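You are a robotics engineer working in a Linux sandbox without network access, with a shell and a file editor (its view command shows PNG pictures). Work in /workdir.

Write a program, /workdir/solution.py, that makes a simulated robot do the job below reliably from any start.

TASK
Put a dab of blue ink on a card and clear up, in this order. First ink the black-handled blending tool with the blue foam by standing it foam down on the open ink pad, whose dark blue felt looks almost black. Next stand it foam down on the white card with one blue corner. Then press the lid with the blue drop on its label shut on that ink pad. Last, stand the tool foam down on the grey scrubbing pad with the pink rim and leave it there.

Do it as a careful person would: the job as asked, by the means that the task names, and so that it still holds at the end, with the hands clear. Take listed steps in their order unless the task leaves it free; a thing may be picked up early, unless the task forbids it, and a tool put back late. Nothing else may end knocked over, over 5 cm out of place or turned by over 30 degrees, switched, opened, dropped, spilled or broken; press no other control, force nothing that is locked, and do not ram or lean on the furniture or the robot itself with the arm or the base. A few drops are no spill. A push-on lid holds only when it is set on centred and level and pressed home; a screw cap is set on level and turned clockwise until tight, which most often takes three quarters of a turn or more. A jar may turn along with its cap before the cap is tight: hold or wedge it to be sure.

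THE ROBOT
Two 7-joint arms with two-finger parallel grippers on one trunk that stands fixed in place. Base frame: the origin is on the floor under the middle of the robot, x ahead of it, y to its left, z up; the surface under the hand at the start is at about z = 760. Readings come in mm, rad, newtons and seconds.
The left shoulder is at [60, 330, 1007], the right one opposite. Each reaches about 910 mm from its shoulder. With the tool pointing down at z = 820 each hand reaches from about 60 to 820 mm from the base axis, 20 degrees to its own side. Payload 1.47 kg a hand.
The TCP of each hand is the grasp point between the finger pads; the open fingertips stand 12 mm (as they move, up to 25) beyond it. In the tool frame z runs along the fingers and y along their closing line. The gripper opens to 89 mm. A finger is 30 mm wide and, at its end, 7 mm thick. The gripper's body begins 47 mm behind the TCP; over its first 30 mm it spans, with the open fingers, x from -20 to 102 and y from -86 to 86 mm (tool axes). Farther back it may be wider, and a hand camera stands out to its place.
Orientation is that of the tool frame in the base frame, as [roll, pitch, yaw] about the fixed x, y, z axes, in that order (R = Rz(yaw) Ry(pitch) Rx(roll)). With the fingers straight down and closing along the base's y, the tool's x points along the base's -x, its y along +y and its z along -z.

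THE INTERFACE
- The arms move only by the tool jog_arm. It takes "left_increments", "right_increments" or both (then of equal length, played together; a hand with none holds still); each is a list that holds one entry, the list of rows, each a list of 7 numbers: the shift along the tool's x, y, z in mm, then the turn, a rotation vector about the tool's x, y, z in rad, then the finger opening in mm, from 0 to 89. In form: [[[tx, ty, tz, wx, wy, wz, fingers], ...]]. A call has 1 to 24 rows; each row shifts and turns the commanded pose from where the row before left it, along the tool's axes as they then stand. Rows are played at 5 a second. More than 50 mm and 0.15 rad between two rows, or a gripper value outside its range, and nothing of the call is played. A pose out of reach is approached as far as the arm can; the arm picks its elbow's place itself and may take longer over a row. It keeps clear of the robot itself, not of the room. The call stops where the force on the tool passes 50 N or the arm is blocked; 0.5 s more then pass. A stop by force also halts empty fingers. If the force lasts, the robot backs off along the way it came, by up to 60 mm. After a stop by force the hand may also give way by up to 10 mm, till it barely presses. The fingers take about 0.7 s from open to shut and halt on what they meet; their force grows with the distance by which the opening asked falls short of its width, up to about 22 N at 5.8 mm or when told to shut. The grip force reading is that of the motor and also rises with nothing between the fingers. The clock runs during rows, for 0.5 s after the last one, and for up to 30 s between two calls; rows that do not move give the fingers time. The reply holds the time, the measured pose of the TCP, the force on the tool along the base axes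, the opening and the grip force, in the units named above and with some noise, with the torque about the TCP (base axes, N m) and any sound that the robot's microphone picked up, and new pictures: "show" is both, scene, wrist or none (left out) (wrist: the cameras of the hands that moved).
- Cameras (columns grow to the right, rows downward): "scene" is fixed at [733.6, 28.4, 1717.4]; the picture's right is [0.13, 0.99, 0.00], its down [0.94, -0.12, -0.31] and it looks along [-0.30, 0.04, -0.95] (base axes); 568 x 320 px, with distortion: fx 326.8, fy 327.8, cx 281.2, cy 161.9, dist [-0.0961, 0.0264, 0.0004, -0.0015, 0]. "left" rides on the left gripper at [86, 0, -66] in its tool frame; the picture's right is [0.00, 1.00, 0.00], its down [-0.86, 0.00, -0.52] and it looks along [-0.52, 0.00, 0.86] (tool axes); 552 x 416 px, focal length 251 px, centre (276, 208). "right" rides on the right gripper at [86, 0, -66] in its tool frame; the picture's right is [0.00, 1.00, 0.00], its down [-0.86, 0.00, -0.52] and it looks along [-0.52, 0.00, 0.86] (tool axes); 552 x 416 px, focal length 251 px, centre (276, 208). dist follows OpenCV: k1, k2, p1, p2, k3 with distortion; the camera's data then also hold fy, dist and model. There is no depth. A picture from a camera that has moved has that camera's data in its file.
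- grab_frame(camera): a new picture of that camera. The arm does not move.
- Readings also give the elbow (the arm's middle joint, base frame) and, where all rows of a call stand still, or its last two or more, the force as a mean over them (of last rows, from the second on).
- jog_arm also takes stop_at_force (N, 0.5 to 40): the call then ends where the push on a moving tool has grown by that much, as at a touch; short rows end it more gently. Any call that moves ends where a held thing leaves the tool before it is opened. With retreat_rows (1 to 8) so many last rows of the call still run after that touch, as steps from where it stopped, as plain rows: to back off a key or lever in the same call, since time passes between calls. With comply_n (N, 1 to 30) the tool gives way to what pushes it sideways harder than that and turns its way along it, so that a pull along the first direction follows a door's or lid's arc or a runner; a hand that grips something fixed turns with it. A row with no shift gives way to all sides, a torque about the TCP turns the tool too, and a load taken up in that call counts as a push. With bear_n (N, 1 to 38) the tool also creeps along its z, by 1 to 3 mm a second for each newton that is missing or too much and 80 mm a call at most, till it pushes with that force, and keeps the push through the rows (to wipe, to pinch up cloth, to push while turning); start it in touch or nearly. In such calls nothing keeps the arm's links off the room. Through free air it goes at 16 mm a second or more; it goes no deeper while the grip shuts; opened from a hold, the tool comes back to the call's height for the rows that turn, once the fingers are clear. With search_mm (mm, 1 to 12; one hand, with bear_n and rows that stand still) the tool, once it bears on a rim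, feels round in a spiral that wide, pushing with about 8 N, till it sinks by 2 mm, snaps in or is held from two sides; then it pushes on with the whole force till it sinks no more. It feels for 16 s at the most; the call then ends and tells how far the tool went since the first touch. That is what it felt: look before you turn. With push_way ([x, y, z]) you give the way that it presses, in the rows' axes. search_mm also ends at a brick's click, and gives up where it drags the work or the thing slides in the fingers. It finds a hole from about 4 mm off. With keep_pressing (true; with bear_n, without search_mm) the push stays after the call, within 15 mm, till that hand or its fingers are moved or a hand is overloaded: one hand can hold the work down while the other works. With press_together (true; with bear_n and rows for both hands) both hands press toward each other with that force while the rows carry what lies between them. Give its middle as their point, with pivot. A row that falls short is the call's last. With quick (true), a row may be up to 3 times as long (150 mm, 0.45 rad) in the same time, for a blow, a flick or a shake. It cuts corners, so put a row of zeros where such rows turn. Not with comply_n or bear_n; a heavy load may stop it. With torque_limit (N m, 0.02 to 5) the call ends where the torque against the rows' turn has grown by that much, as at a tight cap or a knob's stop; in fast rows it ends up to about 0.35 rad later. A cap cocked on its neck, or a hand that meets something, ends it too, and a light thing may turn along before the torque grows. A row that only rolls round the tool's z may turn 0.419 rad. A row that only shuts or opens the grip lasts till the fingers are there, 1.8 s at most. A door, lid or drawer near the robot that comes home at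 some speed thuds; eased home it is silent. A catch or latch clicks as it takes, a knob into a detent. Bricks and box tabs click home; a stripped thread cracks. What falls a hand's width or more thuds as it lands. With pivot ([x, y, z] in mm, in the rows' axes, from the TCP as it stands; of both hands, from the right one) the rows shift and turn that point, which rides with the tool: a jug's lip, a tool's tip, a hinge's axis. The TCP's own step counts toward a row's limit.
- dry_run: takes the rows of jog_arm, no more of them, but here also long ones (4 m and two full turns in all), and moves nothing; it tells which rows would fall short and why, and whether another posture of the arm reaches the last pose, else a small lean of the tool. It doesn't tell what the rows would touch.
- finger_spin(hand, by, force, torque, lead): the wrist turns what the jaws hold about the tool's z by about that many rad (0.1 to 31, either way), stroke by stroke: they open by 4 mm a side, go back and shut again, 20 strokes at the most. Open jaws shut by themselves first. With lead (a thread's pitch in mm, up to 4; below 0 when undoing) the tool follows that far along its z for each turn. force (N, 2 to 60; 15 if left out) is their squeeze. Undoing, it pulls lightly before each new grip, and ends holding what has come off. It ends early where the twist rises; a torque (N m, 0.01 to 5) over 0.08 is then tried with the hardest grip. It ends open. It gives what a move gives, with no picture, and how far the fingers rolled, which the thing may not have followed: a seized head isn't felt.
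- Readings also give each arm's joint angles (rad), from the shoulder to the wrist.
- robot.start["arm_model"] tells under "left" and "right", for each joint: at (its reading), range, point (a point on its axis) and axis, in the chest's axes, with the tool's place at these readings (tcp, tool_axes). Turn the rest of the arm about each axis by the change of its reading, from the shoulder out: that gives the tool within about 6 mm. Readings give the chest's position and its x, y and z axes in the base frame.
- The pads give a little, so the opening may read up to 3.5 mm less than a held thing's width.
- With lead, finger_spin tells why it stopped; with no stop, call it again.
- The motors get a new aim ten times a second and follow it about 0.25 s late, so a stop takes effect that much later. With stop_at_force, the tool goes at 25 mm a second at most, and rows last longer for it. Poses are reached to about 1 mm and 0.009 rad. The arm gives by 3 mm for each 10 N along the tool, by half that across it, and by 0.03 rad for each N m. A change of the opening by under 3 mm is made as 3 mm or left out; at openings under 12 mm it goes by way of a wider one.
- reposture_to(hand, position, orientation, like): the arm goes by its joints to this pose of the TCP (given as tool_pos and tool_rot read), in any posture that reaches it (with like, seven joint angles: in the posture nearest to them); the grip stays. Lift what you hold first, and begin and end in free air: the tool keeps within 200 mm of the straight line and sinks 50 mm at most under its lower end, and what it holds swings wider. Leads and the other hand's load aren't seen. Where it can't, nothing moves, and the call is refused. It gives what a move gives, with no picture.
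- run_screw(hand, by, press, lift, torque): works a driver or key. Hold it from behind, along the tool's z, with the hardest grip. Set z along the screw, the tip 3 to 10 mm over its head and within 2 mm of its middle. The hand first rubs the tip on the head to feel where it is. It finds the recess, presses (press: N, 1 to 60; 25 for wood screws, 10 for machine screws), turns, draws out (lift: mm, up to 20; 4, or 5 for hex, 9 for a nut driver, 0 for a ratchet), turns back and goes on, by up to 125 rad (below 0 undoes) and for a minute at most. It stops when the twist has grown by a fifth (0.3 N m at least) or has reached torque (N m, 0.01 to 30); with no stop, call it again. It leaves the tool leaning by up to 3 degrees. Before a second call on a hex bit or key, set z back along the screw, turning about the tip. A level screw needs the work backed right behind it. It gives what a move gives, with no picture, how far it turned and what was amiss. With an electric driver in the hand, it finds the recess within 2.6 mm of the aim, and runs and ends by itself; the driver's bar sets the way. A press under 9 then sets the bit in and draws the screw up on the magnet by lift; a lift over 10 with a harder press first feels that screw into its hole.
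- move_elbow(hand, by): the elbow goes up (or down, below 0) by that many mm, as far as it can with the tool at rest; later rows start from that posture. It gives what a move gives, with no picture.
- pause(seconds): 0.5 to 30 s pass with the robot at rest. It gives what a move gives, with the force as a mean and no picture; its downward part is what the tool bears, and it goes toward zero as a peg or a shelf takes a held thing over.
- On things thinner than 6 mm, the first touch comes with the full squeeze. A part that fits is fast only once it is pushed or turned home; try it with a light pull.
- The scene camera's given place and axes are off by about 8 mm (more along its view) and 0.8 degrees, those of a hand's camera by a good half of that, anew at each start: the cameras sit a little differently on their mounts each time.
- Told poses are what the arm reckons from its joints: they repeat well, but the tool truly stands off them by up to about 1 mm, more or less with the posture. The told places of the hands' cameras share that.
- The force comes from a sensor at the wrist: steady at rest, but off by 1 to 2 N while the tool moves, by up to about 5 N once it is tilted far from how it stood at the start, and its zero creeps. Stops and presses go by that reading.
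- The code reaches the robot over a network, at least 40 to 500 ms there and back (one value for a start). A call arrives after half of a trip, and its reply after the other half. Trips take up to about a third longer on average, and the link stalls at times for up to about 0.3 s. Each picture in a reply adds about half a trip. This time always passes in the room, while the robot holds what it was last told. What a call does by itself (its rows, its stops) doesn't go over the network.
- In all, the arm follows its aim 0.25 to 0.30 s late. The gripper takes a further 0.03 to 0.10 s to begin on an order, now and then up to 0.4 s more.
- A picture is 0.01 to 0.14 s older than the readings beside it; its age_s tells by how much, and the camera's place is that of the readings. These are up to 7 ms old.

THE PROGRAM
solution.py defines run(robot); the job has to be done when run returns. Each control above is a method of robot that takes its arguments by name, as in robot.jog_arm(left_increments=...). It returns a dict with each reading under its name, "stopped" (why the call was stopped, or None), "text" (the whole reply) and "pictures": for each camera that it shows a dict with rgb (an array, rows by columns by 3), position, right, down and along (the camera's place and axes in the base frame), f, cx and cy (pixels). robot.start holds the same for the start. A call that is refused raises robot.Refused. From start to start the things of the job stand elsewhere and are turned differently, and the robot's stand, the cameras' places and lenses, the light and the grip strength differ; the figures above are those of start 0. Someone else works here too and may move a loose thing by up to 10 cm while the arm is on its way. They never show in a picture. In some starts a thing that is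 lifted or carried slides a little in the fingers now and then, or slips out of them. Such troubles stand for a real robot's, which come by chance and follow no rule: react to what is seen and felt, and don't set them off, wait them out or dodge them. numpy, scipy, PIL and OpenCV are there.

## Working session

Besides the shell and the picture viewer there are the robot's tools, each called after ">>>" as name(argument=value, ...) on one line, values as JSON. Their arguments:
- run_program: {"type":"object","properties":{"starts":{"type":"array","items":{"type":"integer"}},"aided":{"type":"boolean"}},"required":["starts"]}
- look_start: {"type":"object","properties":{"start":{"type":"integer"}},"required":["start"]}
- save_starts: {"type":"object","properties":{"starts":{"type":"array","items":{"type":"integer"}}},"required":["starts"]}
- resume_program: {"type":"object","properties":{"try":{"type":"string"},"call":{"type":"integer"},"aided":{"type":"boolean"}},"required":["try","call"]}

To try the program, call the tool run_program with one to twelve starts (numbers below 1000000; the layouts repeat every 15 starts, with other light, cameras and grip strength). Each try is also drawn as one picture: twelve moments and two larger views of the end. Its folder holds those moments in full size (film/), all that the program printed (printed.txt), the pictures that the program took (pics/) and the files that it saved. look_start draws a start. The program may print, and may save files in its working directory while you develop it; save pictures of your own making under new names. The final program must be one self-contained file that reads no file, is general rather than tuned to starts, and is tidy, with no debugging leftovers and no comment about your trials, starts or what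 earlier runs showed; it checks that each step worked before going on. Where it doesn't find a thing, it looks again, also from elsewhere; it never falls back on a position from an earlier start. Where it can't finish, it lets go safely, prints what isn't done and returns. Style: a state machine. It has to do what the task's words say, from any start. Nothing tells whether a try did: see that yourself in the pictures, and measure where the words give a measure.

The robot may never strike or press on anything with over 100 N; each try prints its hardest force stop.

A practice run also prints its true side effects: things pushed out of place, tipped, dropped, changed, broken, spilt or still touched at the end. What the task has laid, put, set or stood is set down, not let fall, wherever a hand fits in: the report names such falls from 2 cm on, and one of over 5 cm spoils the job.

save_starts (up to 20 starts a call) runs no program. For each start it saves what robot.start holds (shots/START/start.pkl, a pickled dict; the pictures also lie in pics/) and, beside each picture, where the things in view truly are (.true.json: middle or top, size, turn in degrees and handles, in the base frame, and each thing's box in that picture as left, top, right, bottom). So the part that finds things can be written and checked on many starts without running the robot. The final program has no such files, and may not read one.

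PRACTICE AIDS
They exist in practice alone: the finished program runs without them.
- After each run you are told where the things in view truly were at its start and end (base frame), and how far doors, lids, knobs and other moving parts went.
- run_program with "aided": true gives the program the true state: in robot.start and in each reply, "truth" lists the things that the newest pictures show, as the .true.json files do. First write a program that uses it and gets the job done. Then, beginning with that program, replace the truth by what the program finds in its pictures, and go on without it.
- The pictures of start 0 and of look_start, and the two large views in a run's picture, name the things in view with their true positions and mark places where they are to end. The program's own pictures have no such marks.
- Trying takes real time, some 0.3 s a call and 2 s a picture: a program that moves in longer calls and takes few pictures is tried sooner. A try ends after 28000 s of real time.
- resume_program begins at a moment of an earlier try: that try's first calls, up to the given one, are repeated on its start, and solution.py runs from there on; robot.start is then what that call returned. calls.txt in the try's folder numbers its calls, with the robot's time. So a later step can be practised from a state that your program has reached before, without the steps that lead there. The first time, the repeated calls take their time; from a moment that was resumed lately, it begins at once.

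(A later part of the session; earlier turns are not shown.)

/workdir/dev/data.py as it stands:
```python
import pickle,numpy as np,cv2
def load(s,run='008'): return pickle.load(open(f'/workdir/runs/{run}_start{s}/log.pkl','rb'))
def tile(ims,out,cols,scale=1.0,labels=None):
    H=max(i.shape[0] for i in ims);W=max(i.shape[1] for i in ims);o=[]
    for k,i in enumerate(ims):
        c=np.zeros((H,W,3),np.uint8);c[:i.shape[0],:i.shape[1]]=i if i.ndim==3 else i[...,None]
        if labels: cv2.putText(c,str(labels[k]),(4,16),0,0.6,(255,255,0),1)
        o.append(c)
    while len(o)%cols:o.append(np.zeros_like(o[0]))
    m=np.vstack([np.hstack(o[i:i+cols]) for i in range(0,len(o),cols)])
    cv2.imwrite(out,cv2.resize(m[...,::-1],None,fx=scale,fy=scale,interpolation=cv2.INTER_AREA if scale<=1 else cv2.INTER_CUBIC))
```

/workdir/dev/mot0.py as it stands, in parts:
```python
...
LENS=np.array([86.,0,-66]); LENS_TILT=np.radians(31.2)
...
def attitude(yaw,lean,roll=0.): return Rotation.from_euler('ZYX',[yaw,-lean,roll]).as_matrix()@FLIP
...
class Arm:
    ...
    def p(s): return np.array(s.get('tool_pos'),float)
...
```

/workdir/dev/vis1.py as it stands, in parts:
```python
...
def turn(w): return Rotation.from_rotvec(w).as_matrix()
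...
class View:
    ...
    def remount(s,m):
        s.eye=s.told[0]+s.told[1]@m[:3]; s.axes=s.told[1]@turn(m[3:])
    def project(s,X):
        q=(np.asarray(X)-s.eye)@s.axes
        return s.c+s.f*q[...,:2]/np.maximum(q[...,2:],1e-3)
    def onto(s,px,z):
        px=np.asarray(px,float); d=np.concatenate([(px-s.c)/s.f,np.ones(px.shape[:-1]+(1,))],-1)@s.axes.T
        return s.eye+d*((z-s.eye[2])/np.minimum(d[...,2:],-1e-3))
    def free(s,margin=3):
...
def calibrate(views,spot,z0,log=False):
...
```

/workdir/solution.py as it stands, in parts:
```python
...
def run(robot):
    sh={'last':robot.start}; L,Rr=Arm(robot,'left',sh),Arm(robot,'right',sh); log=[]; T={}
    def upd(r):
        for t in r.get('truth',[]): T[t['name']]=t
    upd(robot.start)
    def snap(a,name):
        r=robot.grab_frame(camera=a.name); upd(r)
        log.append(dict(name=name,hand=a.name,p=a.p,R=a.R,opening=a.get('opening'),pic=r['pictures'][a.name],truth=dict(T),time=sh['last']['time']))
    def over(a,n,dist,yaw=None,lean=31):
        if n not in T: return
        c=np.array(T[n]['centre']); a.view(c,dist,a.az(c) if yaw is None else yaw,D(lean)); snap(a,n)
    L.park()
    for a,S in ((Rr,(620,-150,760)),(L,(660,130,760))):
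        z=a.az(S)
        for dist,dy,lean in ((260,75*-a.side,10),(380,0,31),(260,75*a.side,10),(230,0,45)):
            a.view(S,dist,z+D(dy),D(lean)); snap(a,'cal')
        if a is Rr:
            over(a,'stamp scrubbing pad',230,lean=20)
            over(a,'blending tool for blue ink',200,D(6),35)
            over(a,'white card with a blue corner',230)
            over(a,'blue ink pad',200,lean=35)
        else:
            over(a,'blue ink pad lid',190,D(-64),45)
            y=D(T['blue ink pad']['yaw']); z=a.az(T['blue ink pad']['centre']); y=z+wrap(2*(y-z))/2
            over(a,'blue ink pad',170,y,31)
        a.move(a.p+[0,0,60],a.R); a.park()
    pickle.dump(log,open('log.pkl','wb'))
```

View /workdir/dev/a.png

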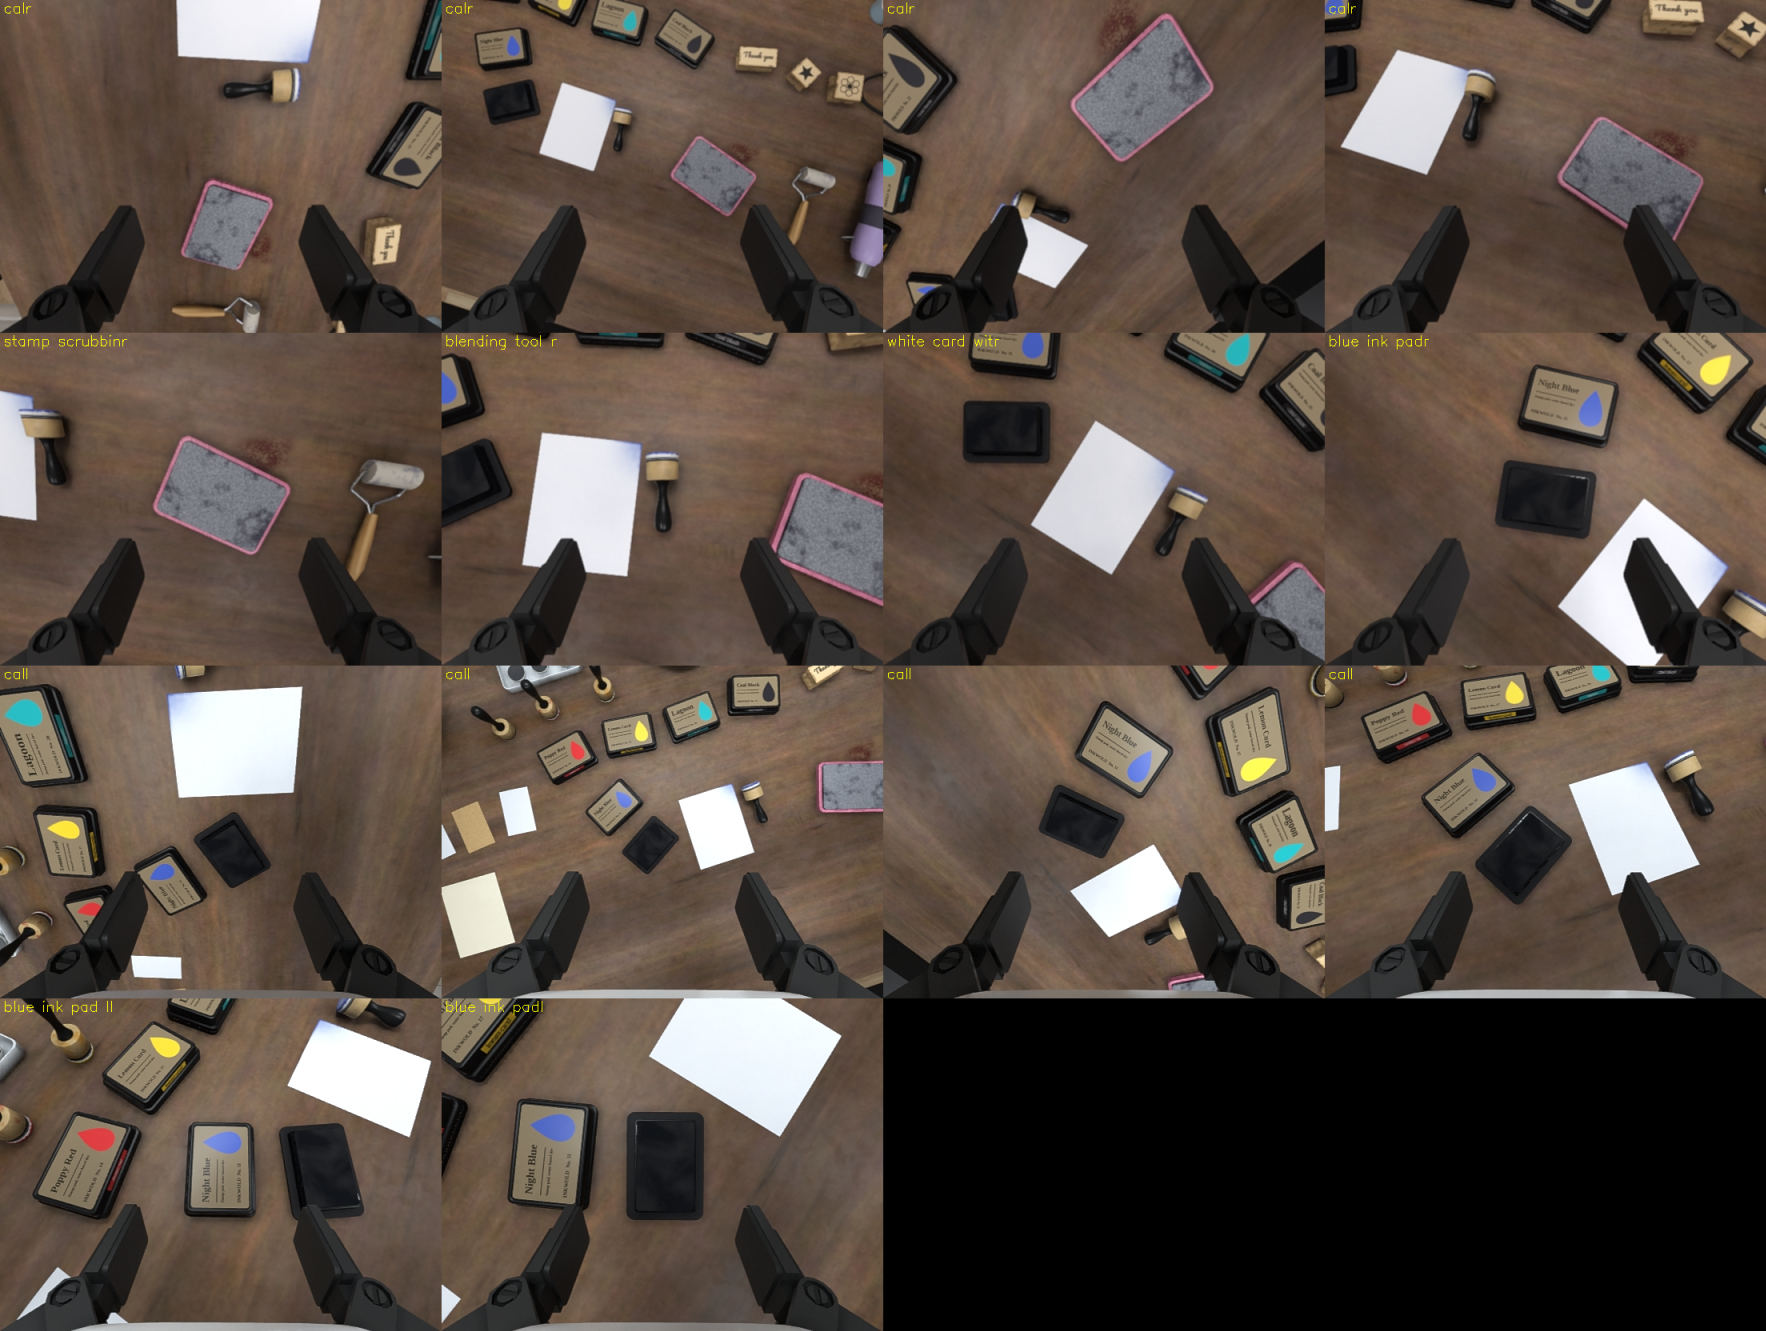

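```bash
cd /workdir/dev; cat > v0.py <<'E'
from data import *
ims=[];lab=[]
for s in range(1,13):
    L=load(s)
    for k in (1,9): ims.append(L[k]['pic']['rgb'][:330]); lab.append(f'{s}{L[k]["hand"][0]}')
tile(ims,'a.png',4,0.85,lab)
E
python v0.py
```

```text
(no output)
```

View /workdir/dev/a.png

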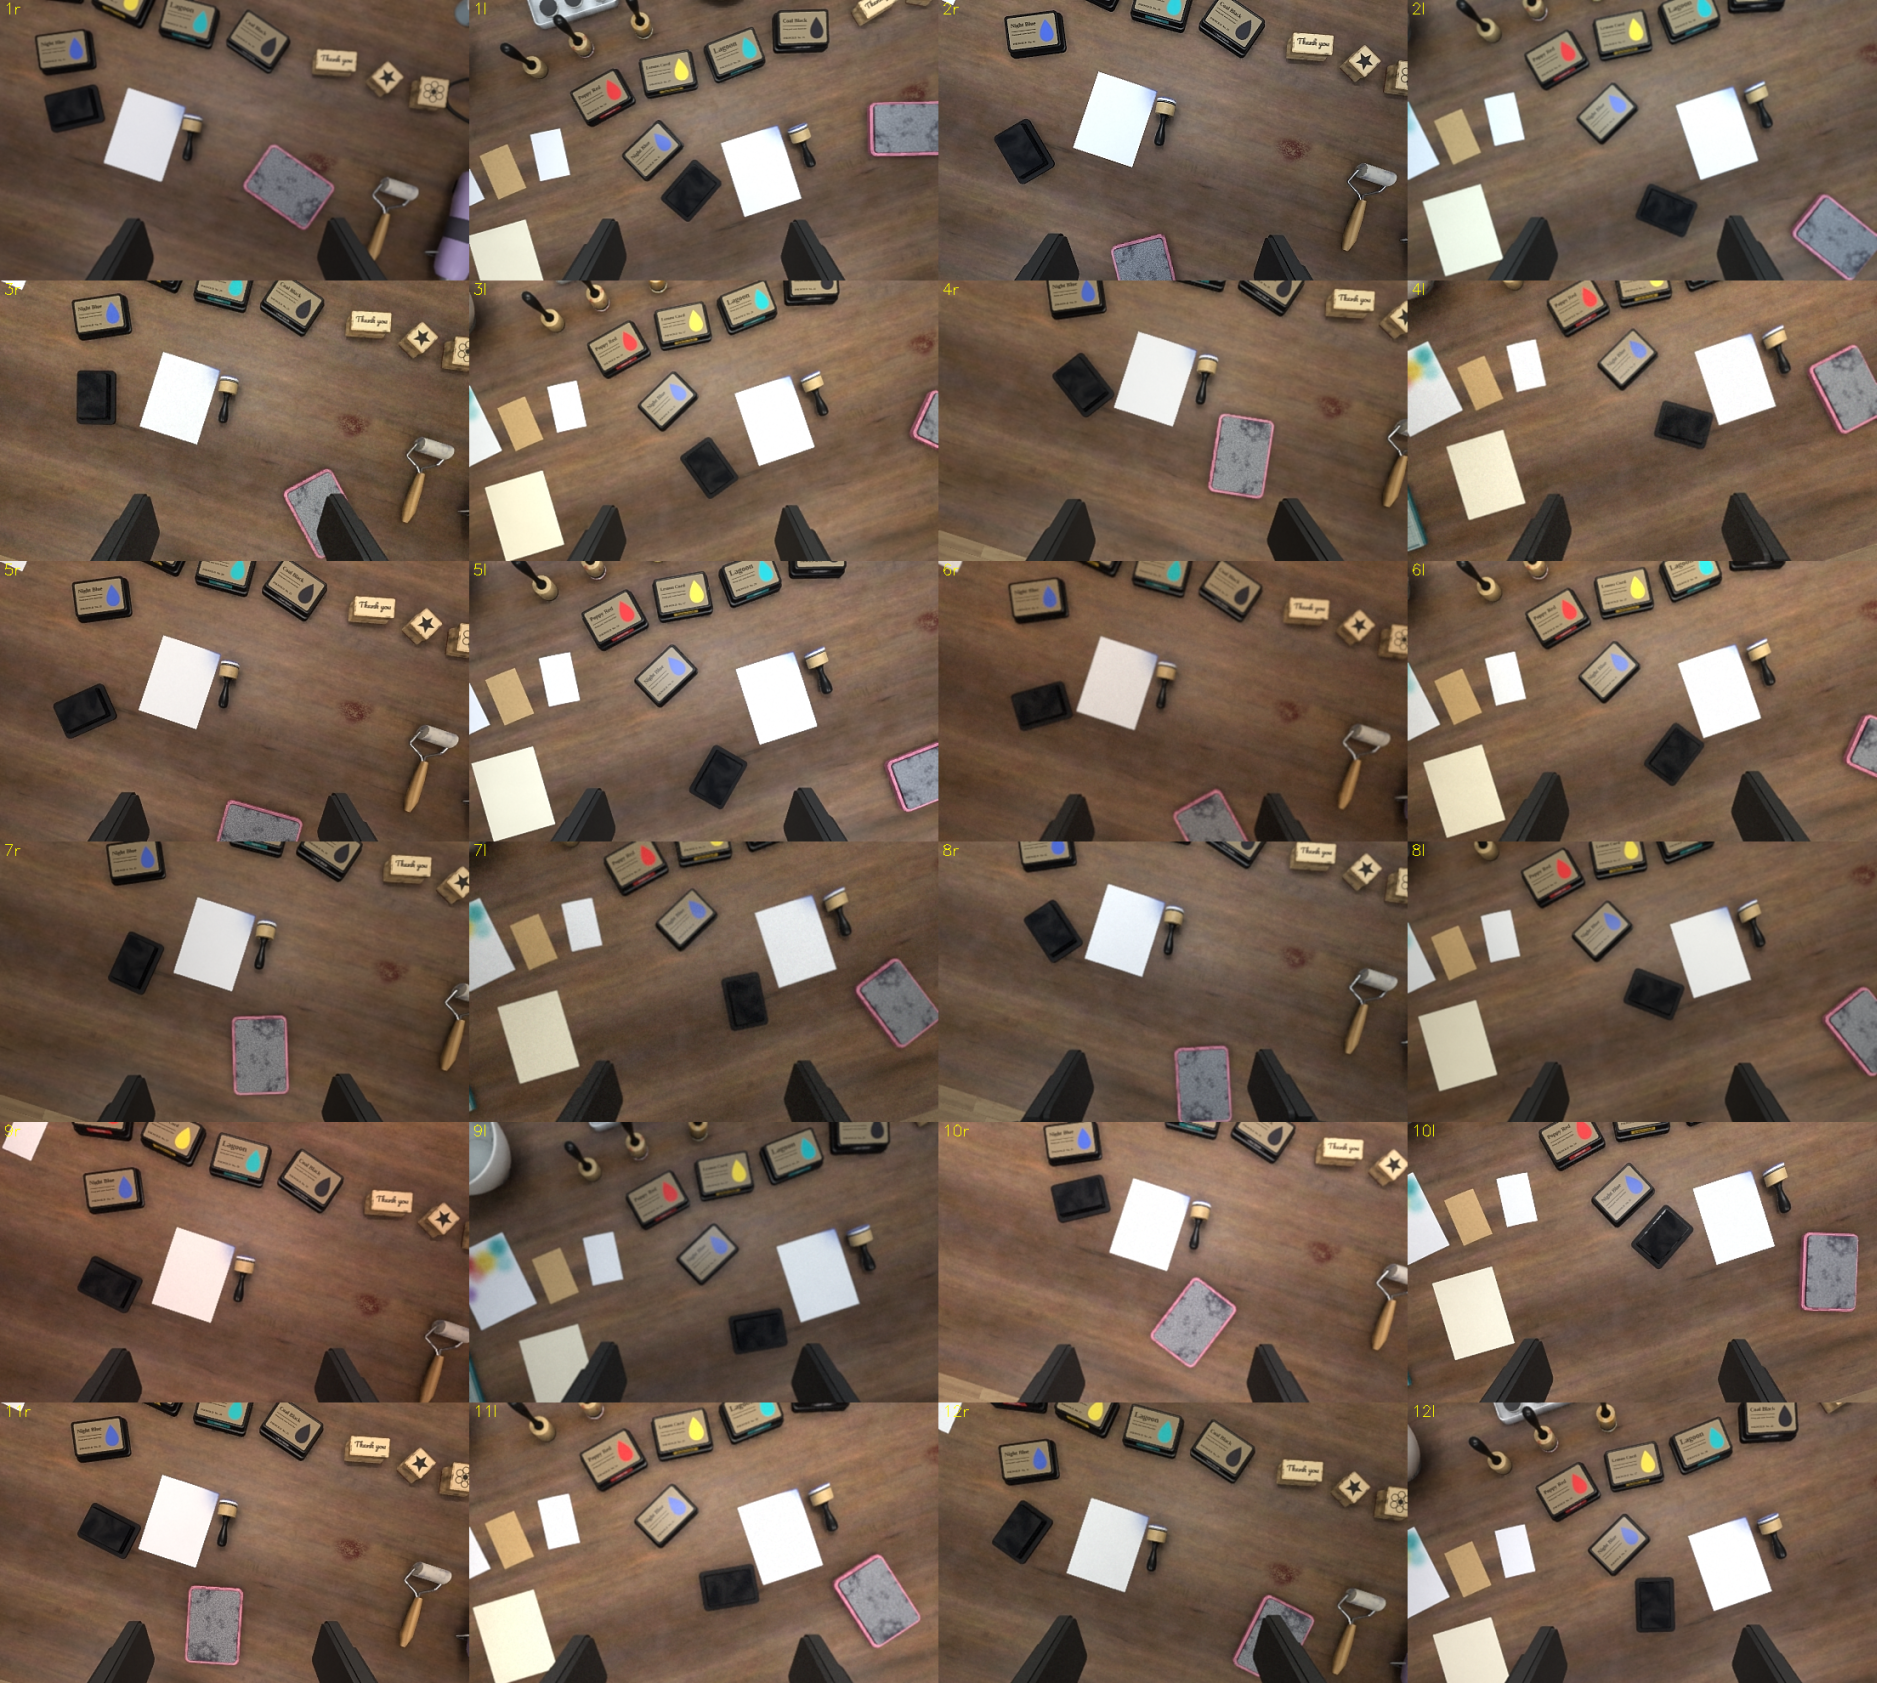

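```bash
cd /workdir/dev; cat > v1.py <<'E'
from data import *; from vis1 import *
M=pickle.load(open('mounts.pkl','rb'))
def ortho(v,c,yaw,z,hw,hh,k):
    a,b=np.meshgrid(np.arange(-hw*k,hw*k)/k+.5/k,-np.arange(-hh*k,hh*k)/k-.5/k)
    co,si=np.cos(yaw),np.sin(yaw)
    X=np.dstack([c[0]+a*co-b*si,c[1]+a*si+b*co,np.full_like(a,z)])
    return cv2.remap(v.rgb,v.project(X).astype(np.float32),None,cv2.INTER_CUBIC)
ims=[];lab=[]
for s in (1,2,3,5,9,10):
    L=load(s)
    for k,n,z in ((12,'blue ink pad lid',774),(13,'blue ink pad',765),(5,'blending tool for blue ink',773)):
        l=L[k]; v=View(l['pic'],l['p'],l['R'],l['opening'],M[s,l['hand']][:6]); t=l['truth'][n]
        im=ortho(v,t['centre'],np.radians(t['yaw']+(90 if k==5 else 0)),z,60,42,4)
        if k==13: im=(255*(im/255.)**0.6).astype(np.uint8)
        ims.append(im); lab.append(s)
tile(ims,'a.png',3,1,lab)
E
python v1.py
```

```text
(no output)
```

View /workdir/dev/a.png

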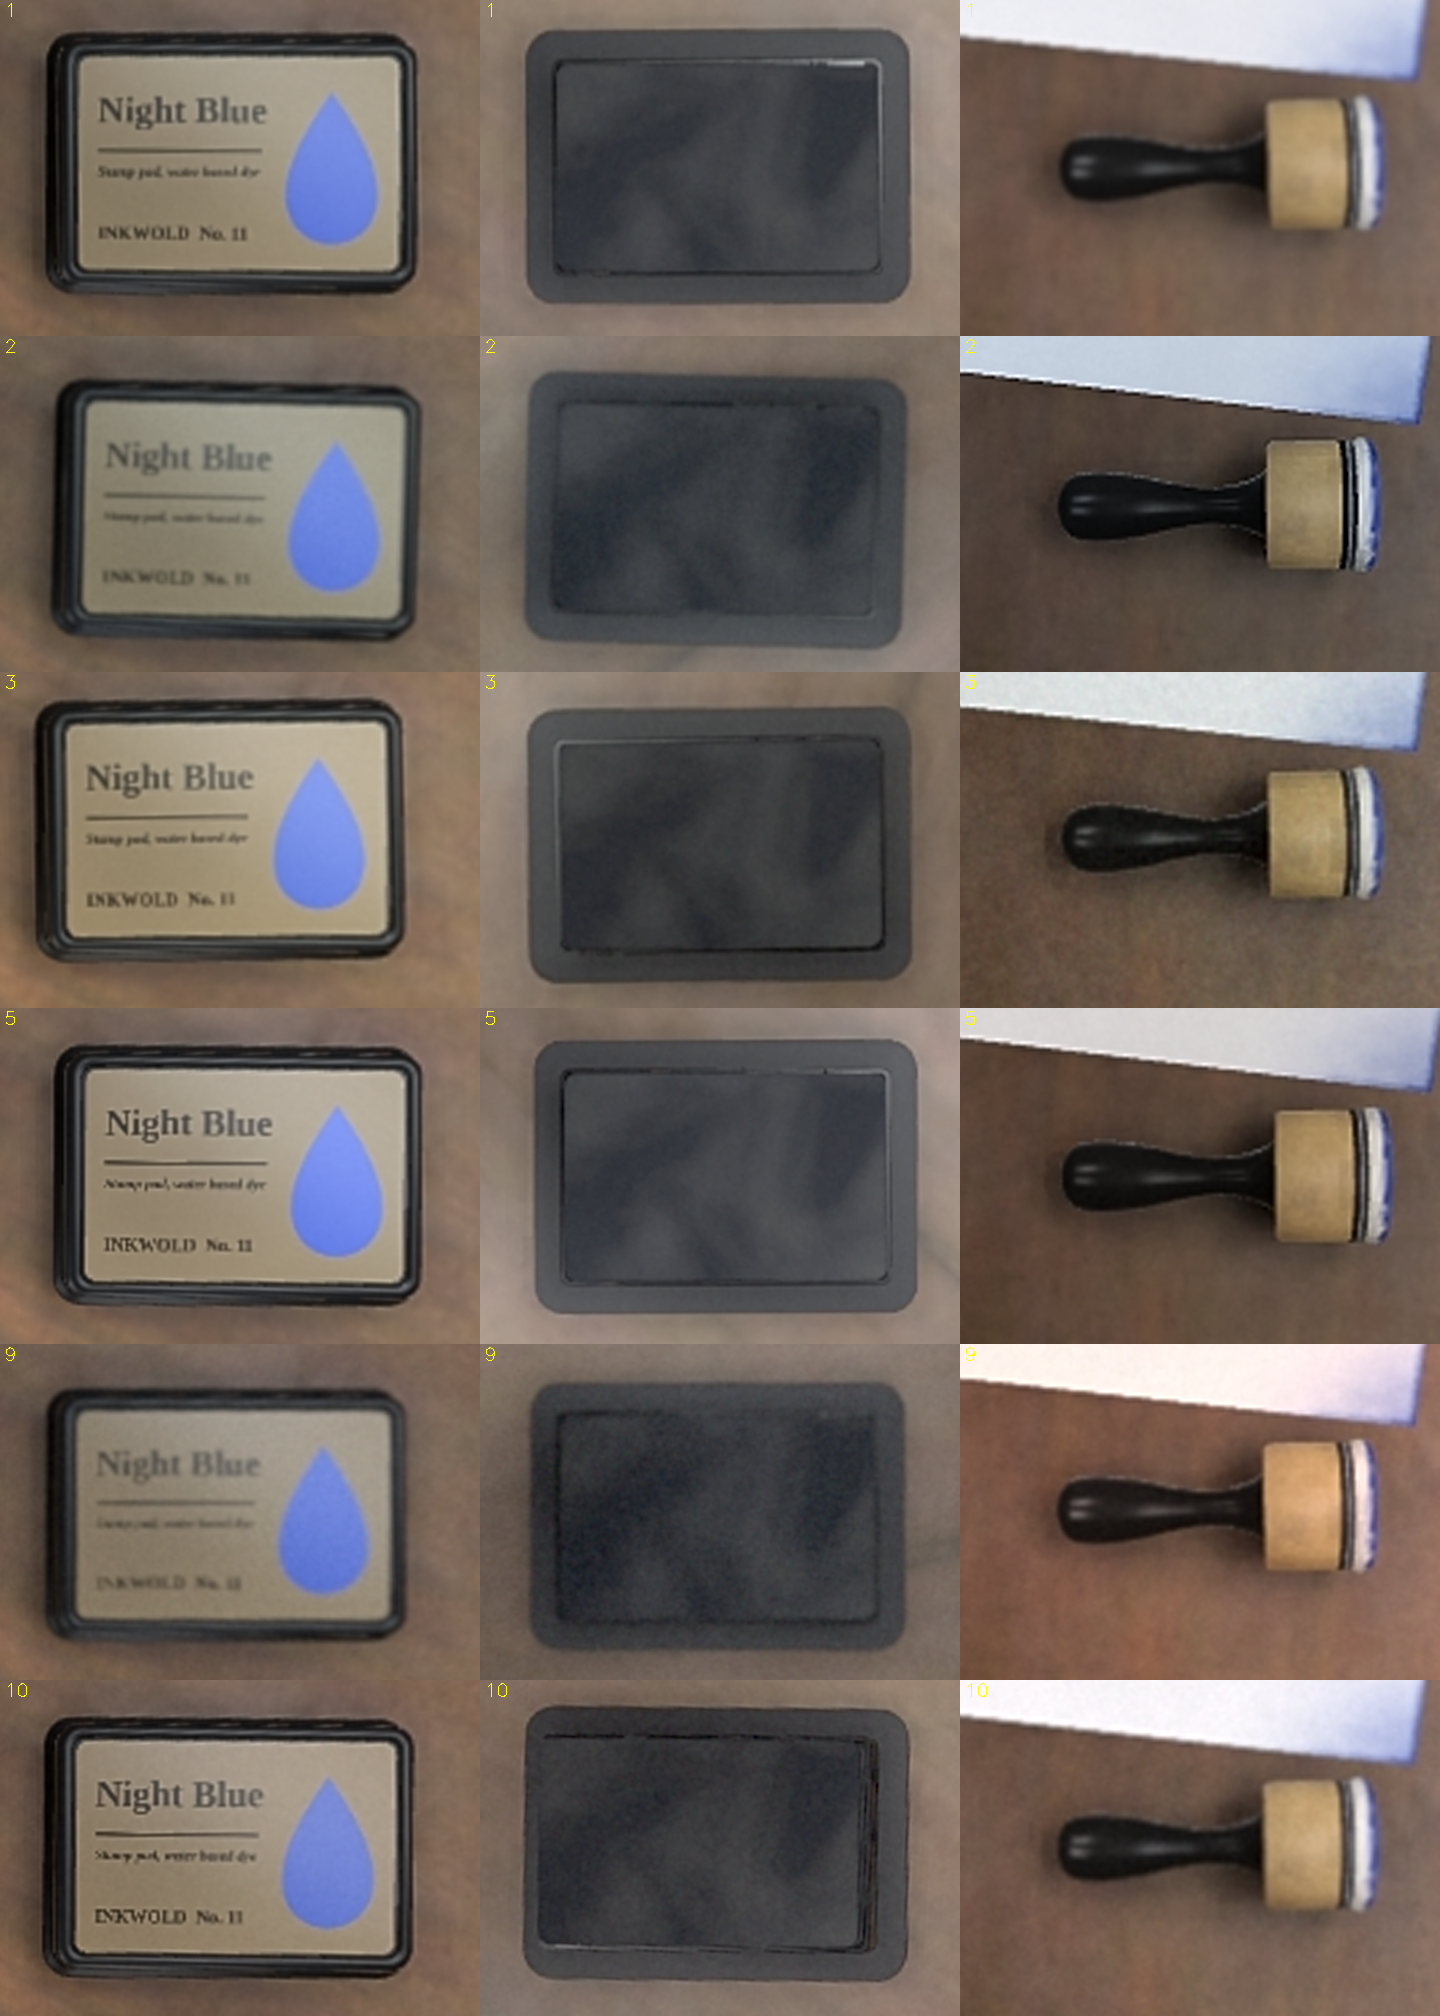

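```bash
cd /workdir/dev; cat > v2.py <<'E'
from data import *; from vis1 import *
M=pickle.load(open('mounts.pkl','rb'))
L=load(2); p=L[9]['pic']; print({k:v for k,v in p.items() if k!='rgb'}); print(L[9]['p'],L[9]['R'])
M2={}
for s in range(1,13):
    L=load(s)
    for h,S in (('right',(620,-150)),('left',(660,130))):
        V=[View(l['pic'],l['p'],l['R'],l['opening']) for l in L if l['hand']==h and not (s==10 and l['name']=='blue ink pad' and h=='left')]
        x=calibrate(V,S,760); M2[s,h]=x; o=M[s,h]
        print(s,h,x[:3].round(1),np.degrees(x[3:6]).round(2),x[6].round(1),'| old',o[:3].round(1),np.degrees(o[3:6]).round(2),o[6].round(1))
pickle.dump(M2,open('mounts2.pkl','wb'))
E
time python v2.py
```

```text
{'position': array([ 660.4,  128.7, 1140.9]), 'right': array([-3.149e-01, -9.491e-01,  5.000e-04]), 'down': array([-0.9491,  0.3149, -0.0039]), 'along': array([ 0.0035, -0.0017, -1.    ]), 'f': 250.7, 'cx': 276.0, 'cy': 208.0, 'age_s': 0.093}
[ 623.7  142.4 1039.5] [[ 0.81176064 -0.31345262  0.49273939]
 [-0.26720825 -0.94960286 -0.16387235]
 [ 0.51927296  0.00136109 -0.85460736]]
1 right [-1.4  1.7  0.9] [-0.1   0.24  0.19] 760.5 | old [-1.5  1.8  0.6] [-0.07  0.28 -0.14] 760.6
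1 left [-0.9  1.  -7.2] [ 0.39  0.24 -0.14] 760.3 | old [-0.9  0.8 -7.4] [ 0.37  0.24 -0.41] 760.1
2 right [ 2.6 -3.8  8. ] [-0.22  0.1  -0.47] 761.1 | old [ 3.2 -4.3  7.5] [-0.28 -0.01 -0.01] 761.0
2 left [ 4.8  0.7 -0.1] [-0.43 -0.35  0.83] 758.3 | old [ 6.1  0.9 -0.8] [-0.42 -0.61  1.43] 758.1
3 right [-2.4  2.6 -3.3] [-0.16 -0.04 -0.05] 760.7 | old [-2.6  3.  -2.2] [-0.1   0.01 -0.28] 760.5
3 left [  0.8  -2.8 -21.3] [ 0.3   0.22 -0.58] 759.6 | old [  0.9  -2.7 -21.1] [ 0.32  0.21 -0.88] 759.4
4 right [-3.6  2.8  6.7] [ 0.08 -0.2   0.27] 759.7 | old [-4.   3.   6.2] [ 0.09 -0.14  0.1 ] 759.7
4 left [-3.   1.9 -9.4] [-0.32  0.12  0.32] 760.1 | old [-2.6  1.5 -8.5] [-0.38  0.06  0.51] 759.9
5 right [ 0.2 -3.3  4.3] [ 0.06  0.1  -0.28] 759.9 | old [ 1.  -3.7  1.1] [ 0.03 -0.06  0.39] 760.0
5 left [-0.4 -1.5  3.9] [ 0.39  1.13 -0.17] 760.1 | old [-0.3 -1.5  3.2] [ 0.39  1.11 -0.09] 760.2
6 right [-0.5 -6.1 -1.7] [0.17 0.05 0.24] 760.5 | old [ 0.  -5.6 -2.5] [ 0.24 -0.04  0.13] 760.6
6 left [-4.4  4.3  0.1] [-0.23 -0.06  0.46] 759.0 | old [-4.5  4.1 -0.9] [-0.27 -0.04  0.24] 758.9
7 right [-1.7 -5.1  3.1] [-0.04 -0.07  0.48] 760.8 | old [-1.6 -5.4  2.8] [-0.09 -0.09  0.52] 760.9
7 left [-0.2  1.3 -0.8] [0.12 0.14 0.01] 759.9 | old [-0.5  0.8 -0.8] [ 0.05  0.2  -0.29] 759.7
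8 right [ 1.5  5.4 -6.6] [-0.11 -0.07  0.24] 761.0 | old [ 1.   5.  -6.3] [-0.18  0.04 -0.03] 761.2
8 left [-2.7 -0.4 -5.7] [ 0.21 -0.08 -0.13] 759.3 | old [-2.8 -0.6 -5.6] [ 0.18 -0.06 -0.53] 759.1
9 right [ 2.6 -1.1  6.7] [-0.15  0.29 -0.01] 760.1 | old [ 2.1 -1.1  7.2] [-0.16  0.39 -0.02] 759.9
9 left [-3.3  1.6  4. ] [ 0.27  0.08 -0.39] 758.7 | old [-3.2  1.8  4.5] [ 0.33  0.07 -0.68] 758.5
10 right [ 3.8 -0.1 -0.2] [0.29 0.04 0.  ] 759.6 | old [ 4.3 -0.3 -0.6] [ 0.24 -0.04  0.13] 759.9
10 left [2.2 1.  2.5] [-0.56  0.46 -0.15] 759.7 | old [2.1 1.1 1.9] [-0.55  0.49 -0.22] 759.7
11 right [ 0.5  0.9 -2.8] [0.09 0.08 0.01] 760.2 | old [ 1.   0.7 -4. ] [ 0.07 -0.    0.18] 760.1
11 left [ 3.3 -1.8 11.7] [-0.14  0.12 -0.03] 760.1 | old [ 3.3 -1.7 11.2] [-0.13  0.11  0.21] 760.3
12 right [1.5 3.9 2.3] [-0.1   0.11  0.14] 760.8 | old [1.5 4.2 2.7] [-0.04  0.09  0.37] 760.6
12 left [-3.9 -0.1  1.1] [0.27 0.06 0.49] 760.5 | old [-3.6 -0.   1.2] [0.28 0.02 0.55] 760.4
real	2m13.003s
user	2m31.402s
sys	0m1.678s
```

```bash
cd /workdir/dev; cat > v3.py <<'E'
from vis1 import *; from mot0 import attitude,LENS,LENS_TILT,D
def mk(aim,dist,yaw,lean):
    R=attitude(D(yaw),D(lean)); al=R@np.array([-np.sin(LENS_TILT),0,np.cos(LENS_TILT)]); eye=np.array([*aim,760.])-dist*al
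    r=R[:,1]; pic=dict(rgb=np.zeros((416,552,3),np.uint8),f=250.7,cx=276,cy=208,position=eye,right=r,down=np.cross(al,r),along=al)
    return View(pic,eye-R@LENS,R,89)
def cov(spec):
    V=[mk(*s) for s in spec]; g=np.arange(-240,240,20.); X=np.array([[a,b,760.] for a in g for b in g])
    P=[v.project(X) for v in V]; ok=[]
    for v,p in zip(V,P):
        f=v.free(25); i=(p[:,0]>25)&(p[:,0]<527)&(p[:,1]>25)&(p[:,1]<390); o=i.copy(); o[i]=f[p[i,1].astype(int),p[i,0].astype(int)]; ok.append(o)
    def res(x):
        for v in V: v.remount(x[:6])
        return np.concatenate([(V[i].onto(P[i][ok[i]&ok[j]],x[6])-V[j].onto(P[j][ok[i]&ok[j]],x[6]))[:,:2].ravel() for i,j in itertools.combinations(range(len(V)),2)])
    x0=np.r_[np.zeros(6),760]; h=[1,1,1,.002,.002,.002,1]
    J=np.array([(res(x0+np.eye(7)[k]*h[k])-res(x0))/h[k] for k in range(7)]).T
    # effect of independent pose errors of the views (0.4 mm, 0.04 deg)
    out=[]; rng=np.random.default_rng(0); Ji=np.linalg.pinv(J); told=[v.told for v in V]
    for t in range(60):
        for v,(e,a) in zip(V,told): v.told=(e+rng.normal(0,.3,3),turn(rng.normal(0,D(.03),3))@a)
        out.append(Ji@(res(x0)+rng.normal(0,1,len(J))))
    s=np.std(out,0); s[3:6]=np.degrees(s[3:6]); return s.round(2),len(J),[v.p.round() for v in V]
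for name,spec in dict(
 old=[((0,0),260,-75,10),((0,0),380,0,31),((0,0),260,75,10),((0,0),230,0,45)],
 a=[((0,70),380,0,31),((0,-90),330,0,31),((-30,50),250,-75,10),((30,-50),250,75,10),((0,0),220,0,45)],
 b=[((0,80),380,0,31),((-60,-90),330,0,31),((-60,60),240,-80,10),((30,-60),240,80,10),((40,0),200,0,50)],
 c=[((0,80),380,0,31),((-60,-90),330,0,31),((-60,-60),240,-80,10),((30,60),240,80,10),((40,0),200,0,50)],
 d=[((0,80),380,0,31),((-60,-90),380,0,31),((-60,60),220,-90,5),((30,-60),220,90,5),((40,0),200,0,50),((-60,0),200,0,0)],
 e=[((0,80),380,0,31),((-60,-90),380,0,31),((-60,60),220,-90,31),((0,-60),220,90,31),((40,0),200,0,50),((-60,0),200,0,0)],
 ).items(): print(name,*cov(spec)[:2])
E
python v3.py
```

```text
old [0.66 0.62 1.08 0.11 0.12 0.3  0.75] 2908
a [0.5  0.72 1.   0.11 0.09 0.15 0.81] 4810
b [0.39 0.62 0.68 0.11 0.08 0.11 0.59] 4088
c [0.49 0.48 1.04 0.07 0.08 0.12 0.7 ] 4362
d [0.43 0.42 0.55 0.08 0.08 0.1  0.59] 5280
e [0.49 0.46 0.6  0.09 0.09 0.11 0.49] 5544
```

```bash
cd /workdir/dev; cat > v4.py <<'E'
from data import *; from vis1 import *
M=pickle.load(open('mounts2.pkl','rb'))
import matplotlib; matplotlib.use('Agg'); import matplotlib.pyplot as plt
def pts(t,loc,z):
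    y=np.radians(t['yaw']); c,s=np.cos(y),np.sin(y); loc=np.array(loc,float)
    return np.c_[t['centre'][0]+loc[:,0]*c-loc[:,1]*s,t['centre'][1]+loc[:,0]*s+loc[:,1]*c,np.full(len(loc),z)]
grid=lambda a,b:[(x,y) for x in a for y in b]
S={}
for s in range(1,13):
    for l in load(s):
        v=View(l['pic'],l['p'],l['R'],l['opening'],M[s,l['hand']][:6]); T=l['truth']; f=v.free(8)
        im=cv2.GaussianBlur(v.rgb.astype(np.float32),(0,0),0.8); lg=np.log(im+4)
        F=np.dstack([lg[...,0]-lg[...,1],lg[...,2]-lg[...,1],lg[...,1]]); ref=np.median(F[f],0); F-=ref
        def add(k,X):
            p=v.project(X).round().astype(int); i=(p[:,0]>=0)&(p[:,0]<552)&(p[:,1]>=0)&(p[:,1]<416); p=p[i]; p=p[f[p[:,1],p[:,0]]]
            S.setdefault(k,[]).append(F[p[:,1],p[:,0]])
        S.setdefault('ref',[]).append(ref[None])
        t=T['blue ink pad lid']; add('label',pts(t,grid([-30,-10,5],[-10,21]),774)); add('drop',pts(t,grid([20,23,26],[-10,-5,0]),774))
        add('pad',pts(T['blue ink pad'],grid([-35,0,35],[-22,0,22]),772))
        t=T['stamp scrubbing pad']; add('grey',pts(t,grid([-40,0,40],[-30,0,30]),774)); add('pink',pts(t,grid([-40,0,40],[-45.5,45.5]),773))
        t=dict(T['blending tool for blue ink']); t['yaw']+=90
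        add('drum',pts(t,grid([21,25,29],[-3,0,3]),790)); add('handle',pts(t,grid([-28,-22,-15],[0]),775))
        c=T['white card with a blue corner']; t=dict(centre=c['centre'],yaw=0); add('card',pts(t,grid([-50,0,30],[-20,0,40]),761)); add('corner',pts(t,[(64,-48)],761))
        add('desk',pts(t,grid([-90,-110,-130],[-60,-40])+grid([90,110],[-60,-20,20])+grid([-40,-20,0,20,40],[-110,-120]),760))
fig,ax=plt.subplots(1,2,figsize=(18,9))
for k,a in S.items():
    a=np.vstack(a); print(k,len(a),[np.percentile(a[:,i],[2,50,98]).round(2).tolist() for i in range(3)])
    if k!='ref':
        ax[0].plot(a[:,0],a[:,1],'.',ms=2,label=k); ax[1].plot(a[:,0]+a[:,1],a[:,2],'.',ms=2)
ax[0].legend(markerscale=8); ax[0].grid(); ax[1].grid(); plt.tight_layout(); plt.savefig('a.png',dpi=90)
E
python v4.py
```

```text
Traceback (most recent call last):
  File "/workdir/dev/v4.py", line 3, in <module>
    import matplotlib; matplotlib.use('Agg'); import matplotlib.pyplot as plt
    ^^^^^^^^^^^^^^^^^
ModuleNotFoundError: No module named 'matplotlib'
```

```bash
cd /workdir/dev; python - <<'E'
s=open('v4.py').read()
s=s.replace("import matplotlib; matplotlib.use('Agg'); import matplotlib.pyplot as plt\n","")
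s=s[:s.index('fig,ax')]+'''
cols=[(255,0,0),(0,160,0),(0,0,255),(0,0,0),(255,0,255),(0,200,200),(255,140,0),(120,120,120),(140,0,140),(120,70,20),(90,200,90)]
im=np.full((800,1600,3),255,np.uint8)
def P1(a,b): return int(500+a*450),int(600-b*450)
def P2(a,b): return int(1200+a*400),int(350-b*150)
for t in np.arange(-1,1.3,.2):
    cv2.line(im,P1(t,-.4),P1(t,1.3),(220,)*3); cv2.line(im,P1(-1,t),P1(.6,t),(220,)*3); cv2.putText(im,'%.1f'%t,P1(t,-.4),0,.4,(0,0,0)); cv2.putText(im,'%.1f'%t,P1(-1.08,t),0,.4,(0,0,0))
    cv2.line(im,P2(t,-3),P2(t,2),(220,)*3); cv2.putText(im,'%.1f'%t,P2(t,-2.9),0,.4,(0,0,0))
for t in np.arange(-2.5,2.1,.5): cv2.line(im,P2(-1,t),P2(1,t),(220,)*3); cv2.putText(im,'%.1f'%t,P2(-1,t),0,.4,(0,0,0))
for n,((k,a),c) in enumerate(zip(S.items(),cols)):
    a=np.vstack(a); print(k,len(a),[np.percentile(a[:,i],[2,50,98]).astype(float).round(2).tolist() for i in range(3)])
    if k=='ref': continue
    cv2.putText(im,k,(600,20+20*n),0,.6,c,2)
    for r,b,g in a: cv2.circle(im,P1(r,b),1,c,-1); cv2.circle(im,P2(r+b,g),1,c,-1)
cv2.imwrite('a.png',im[...,::-1])
'''
open('v4.py','w').write(s)
E
python v4.py
```

```text
ref 168 [[0.14, 0.22, 0.33], [-0.27, -0.21, -0.13], [4.25, 4.46, 4.67]]
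label 599 [[-0.15, -0.1, -0.07], [-0.06, -0.03, 0.08], [0.3, 0.44, 0.61]]
drop 1080 [[-0.51, -0.47, -0.34], [0.59, 0.81, 0.87], [0.09, 0.26, 0.5]]
pad 1120 [[-0.29, -0.22, -0.17], [0.18, 0.25, 0.35], [-2.07, -1.12, -0.75]]
grey 541 [[-0.25, -0.23, -0.21], [0.21, 0.24, 0.28], [-0.11, 0.32, 0.47]]
pink 365 [[-0.02, 0.19, 0.27], [0.05, 0.32, 0.37], [-0.36, 0.24, 0.5]]
drum 856 [[-0.1, -0.07, -0.05], [-0.15, -0.1, -0.05], [0.51, 0.69, 0.82]]
handle 347 [[-0.25, -0.22, -0.14], [0.12, 0.19, 0.23], [-1.05, -0.59, 0.15]]
card 1230 [[-0.27, -0.23, -0.18], [0.15, 0.21, 0.23], [0.88, 1.02, 1.14]]
corner 127 [[-0.3, -0.29, -0.26], [0.29, 0.36, 0.41], [0.64, 0.78, 0.92]]
desk 2526 [[-0.07, 0.0, 0.06], [-0.07, 0.0, 0.09], [-0.35, 0.08, 0.31]]
```

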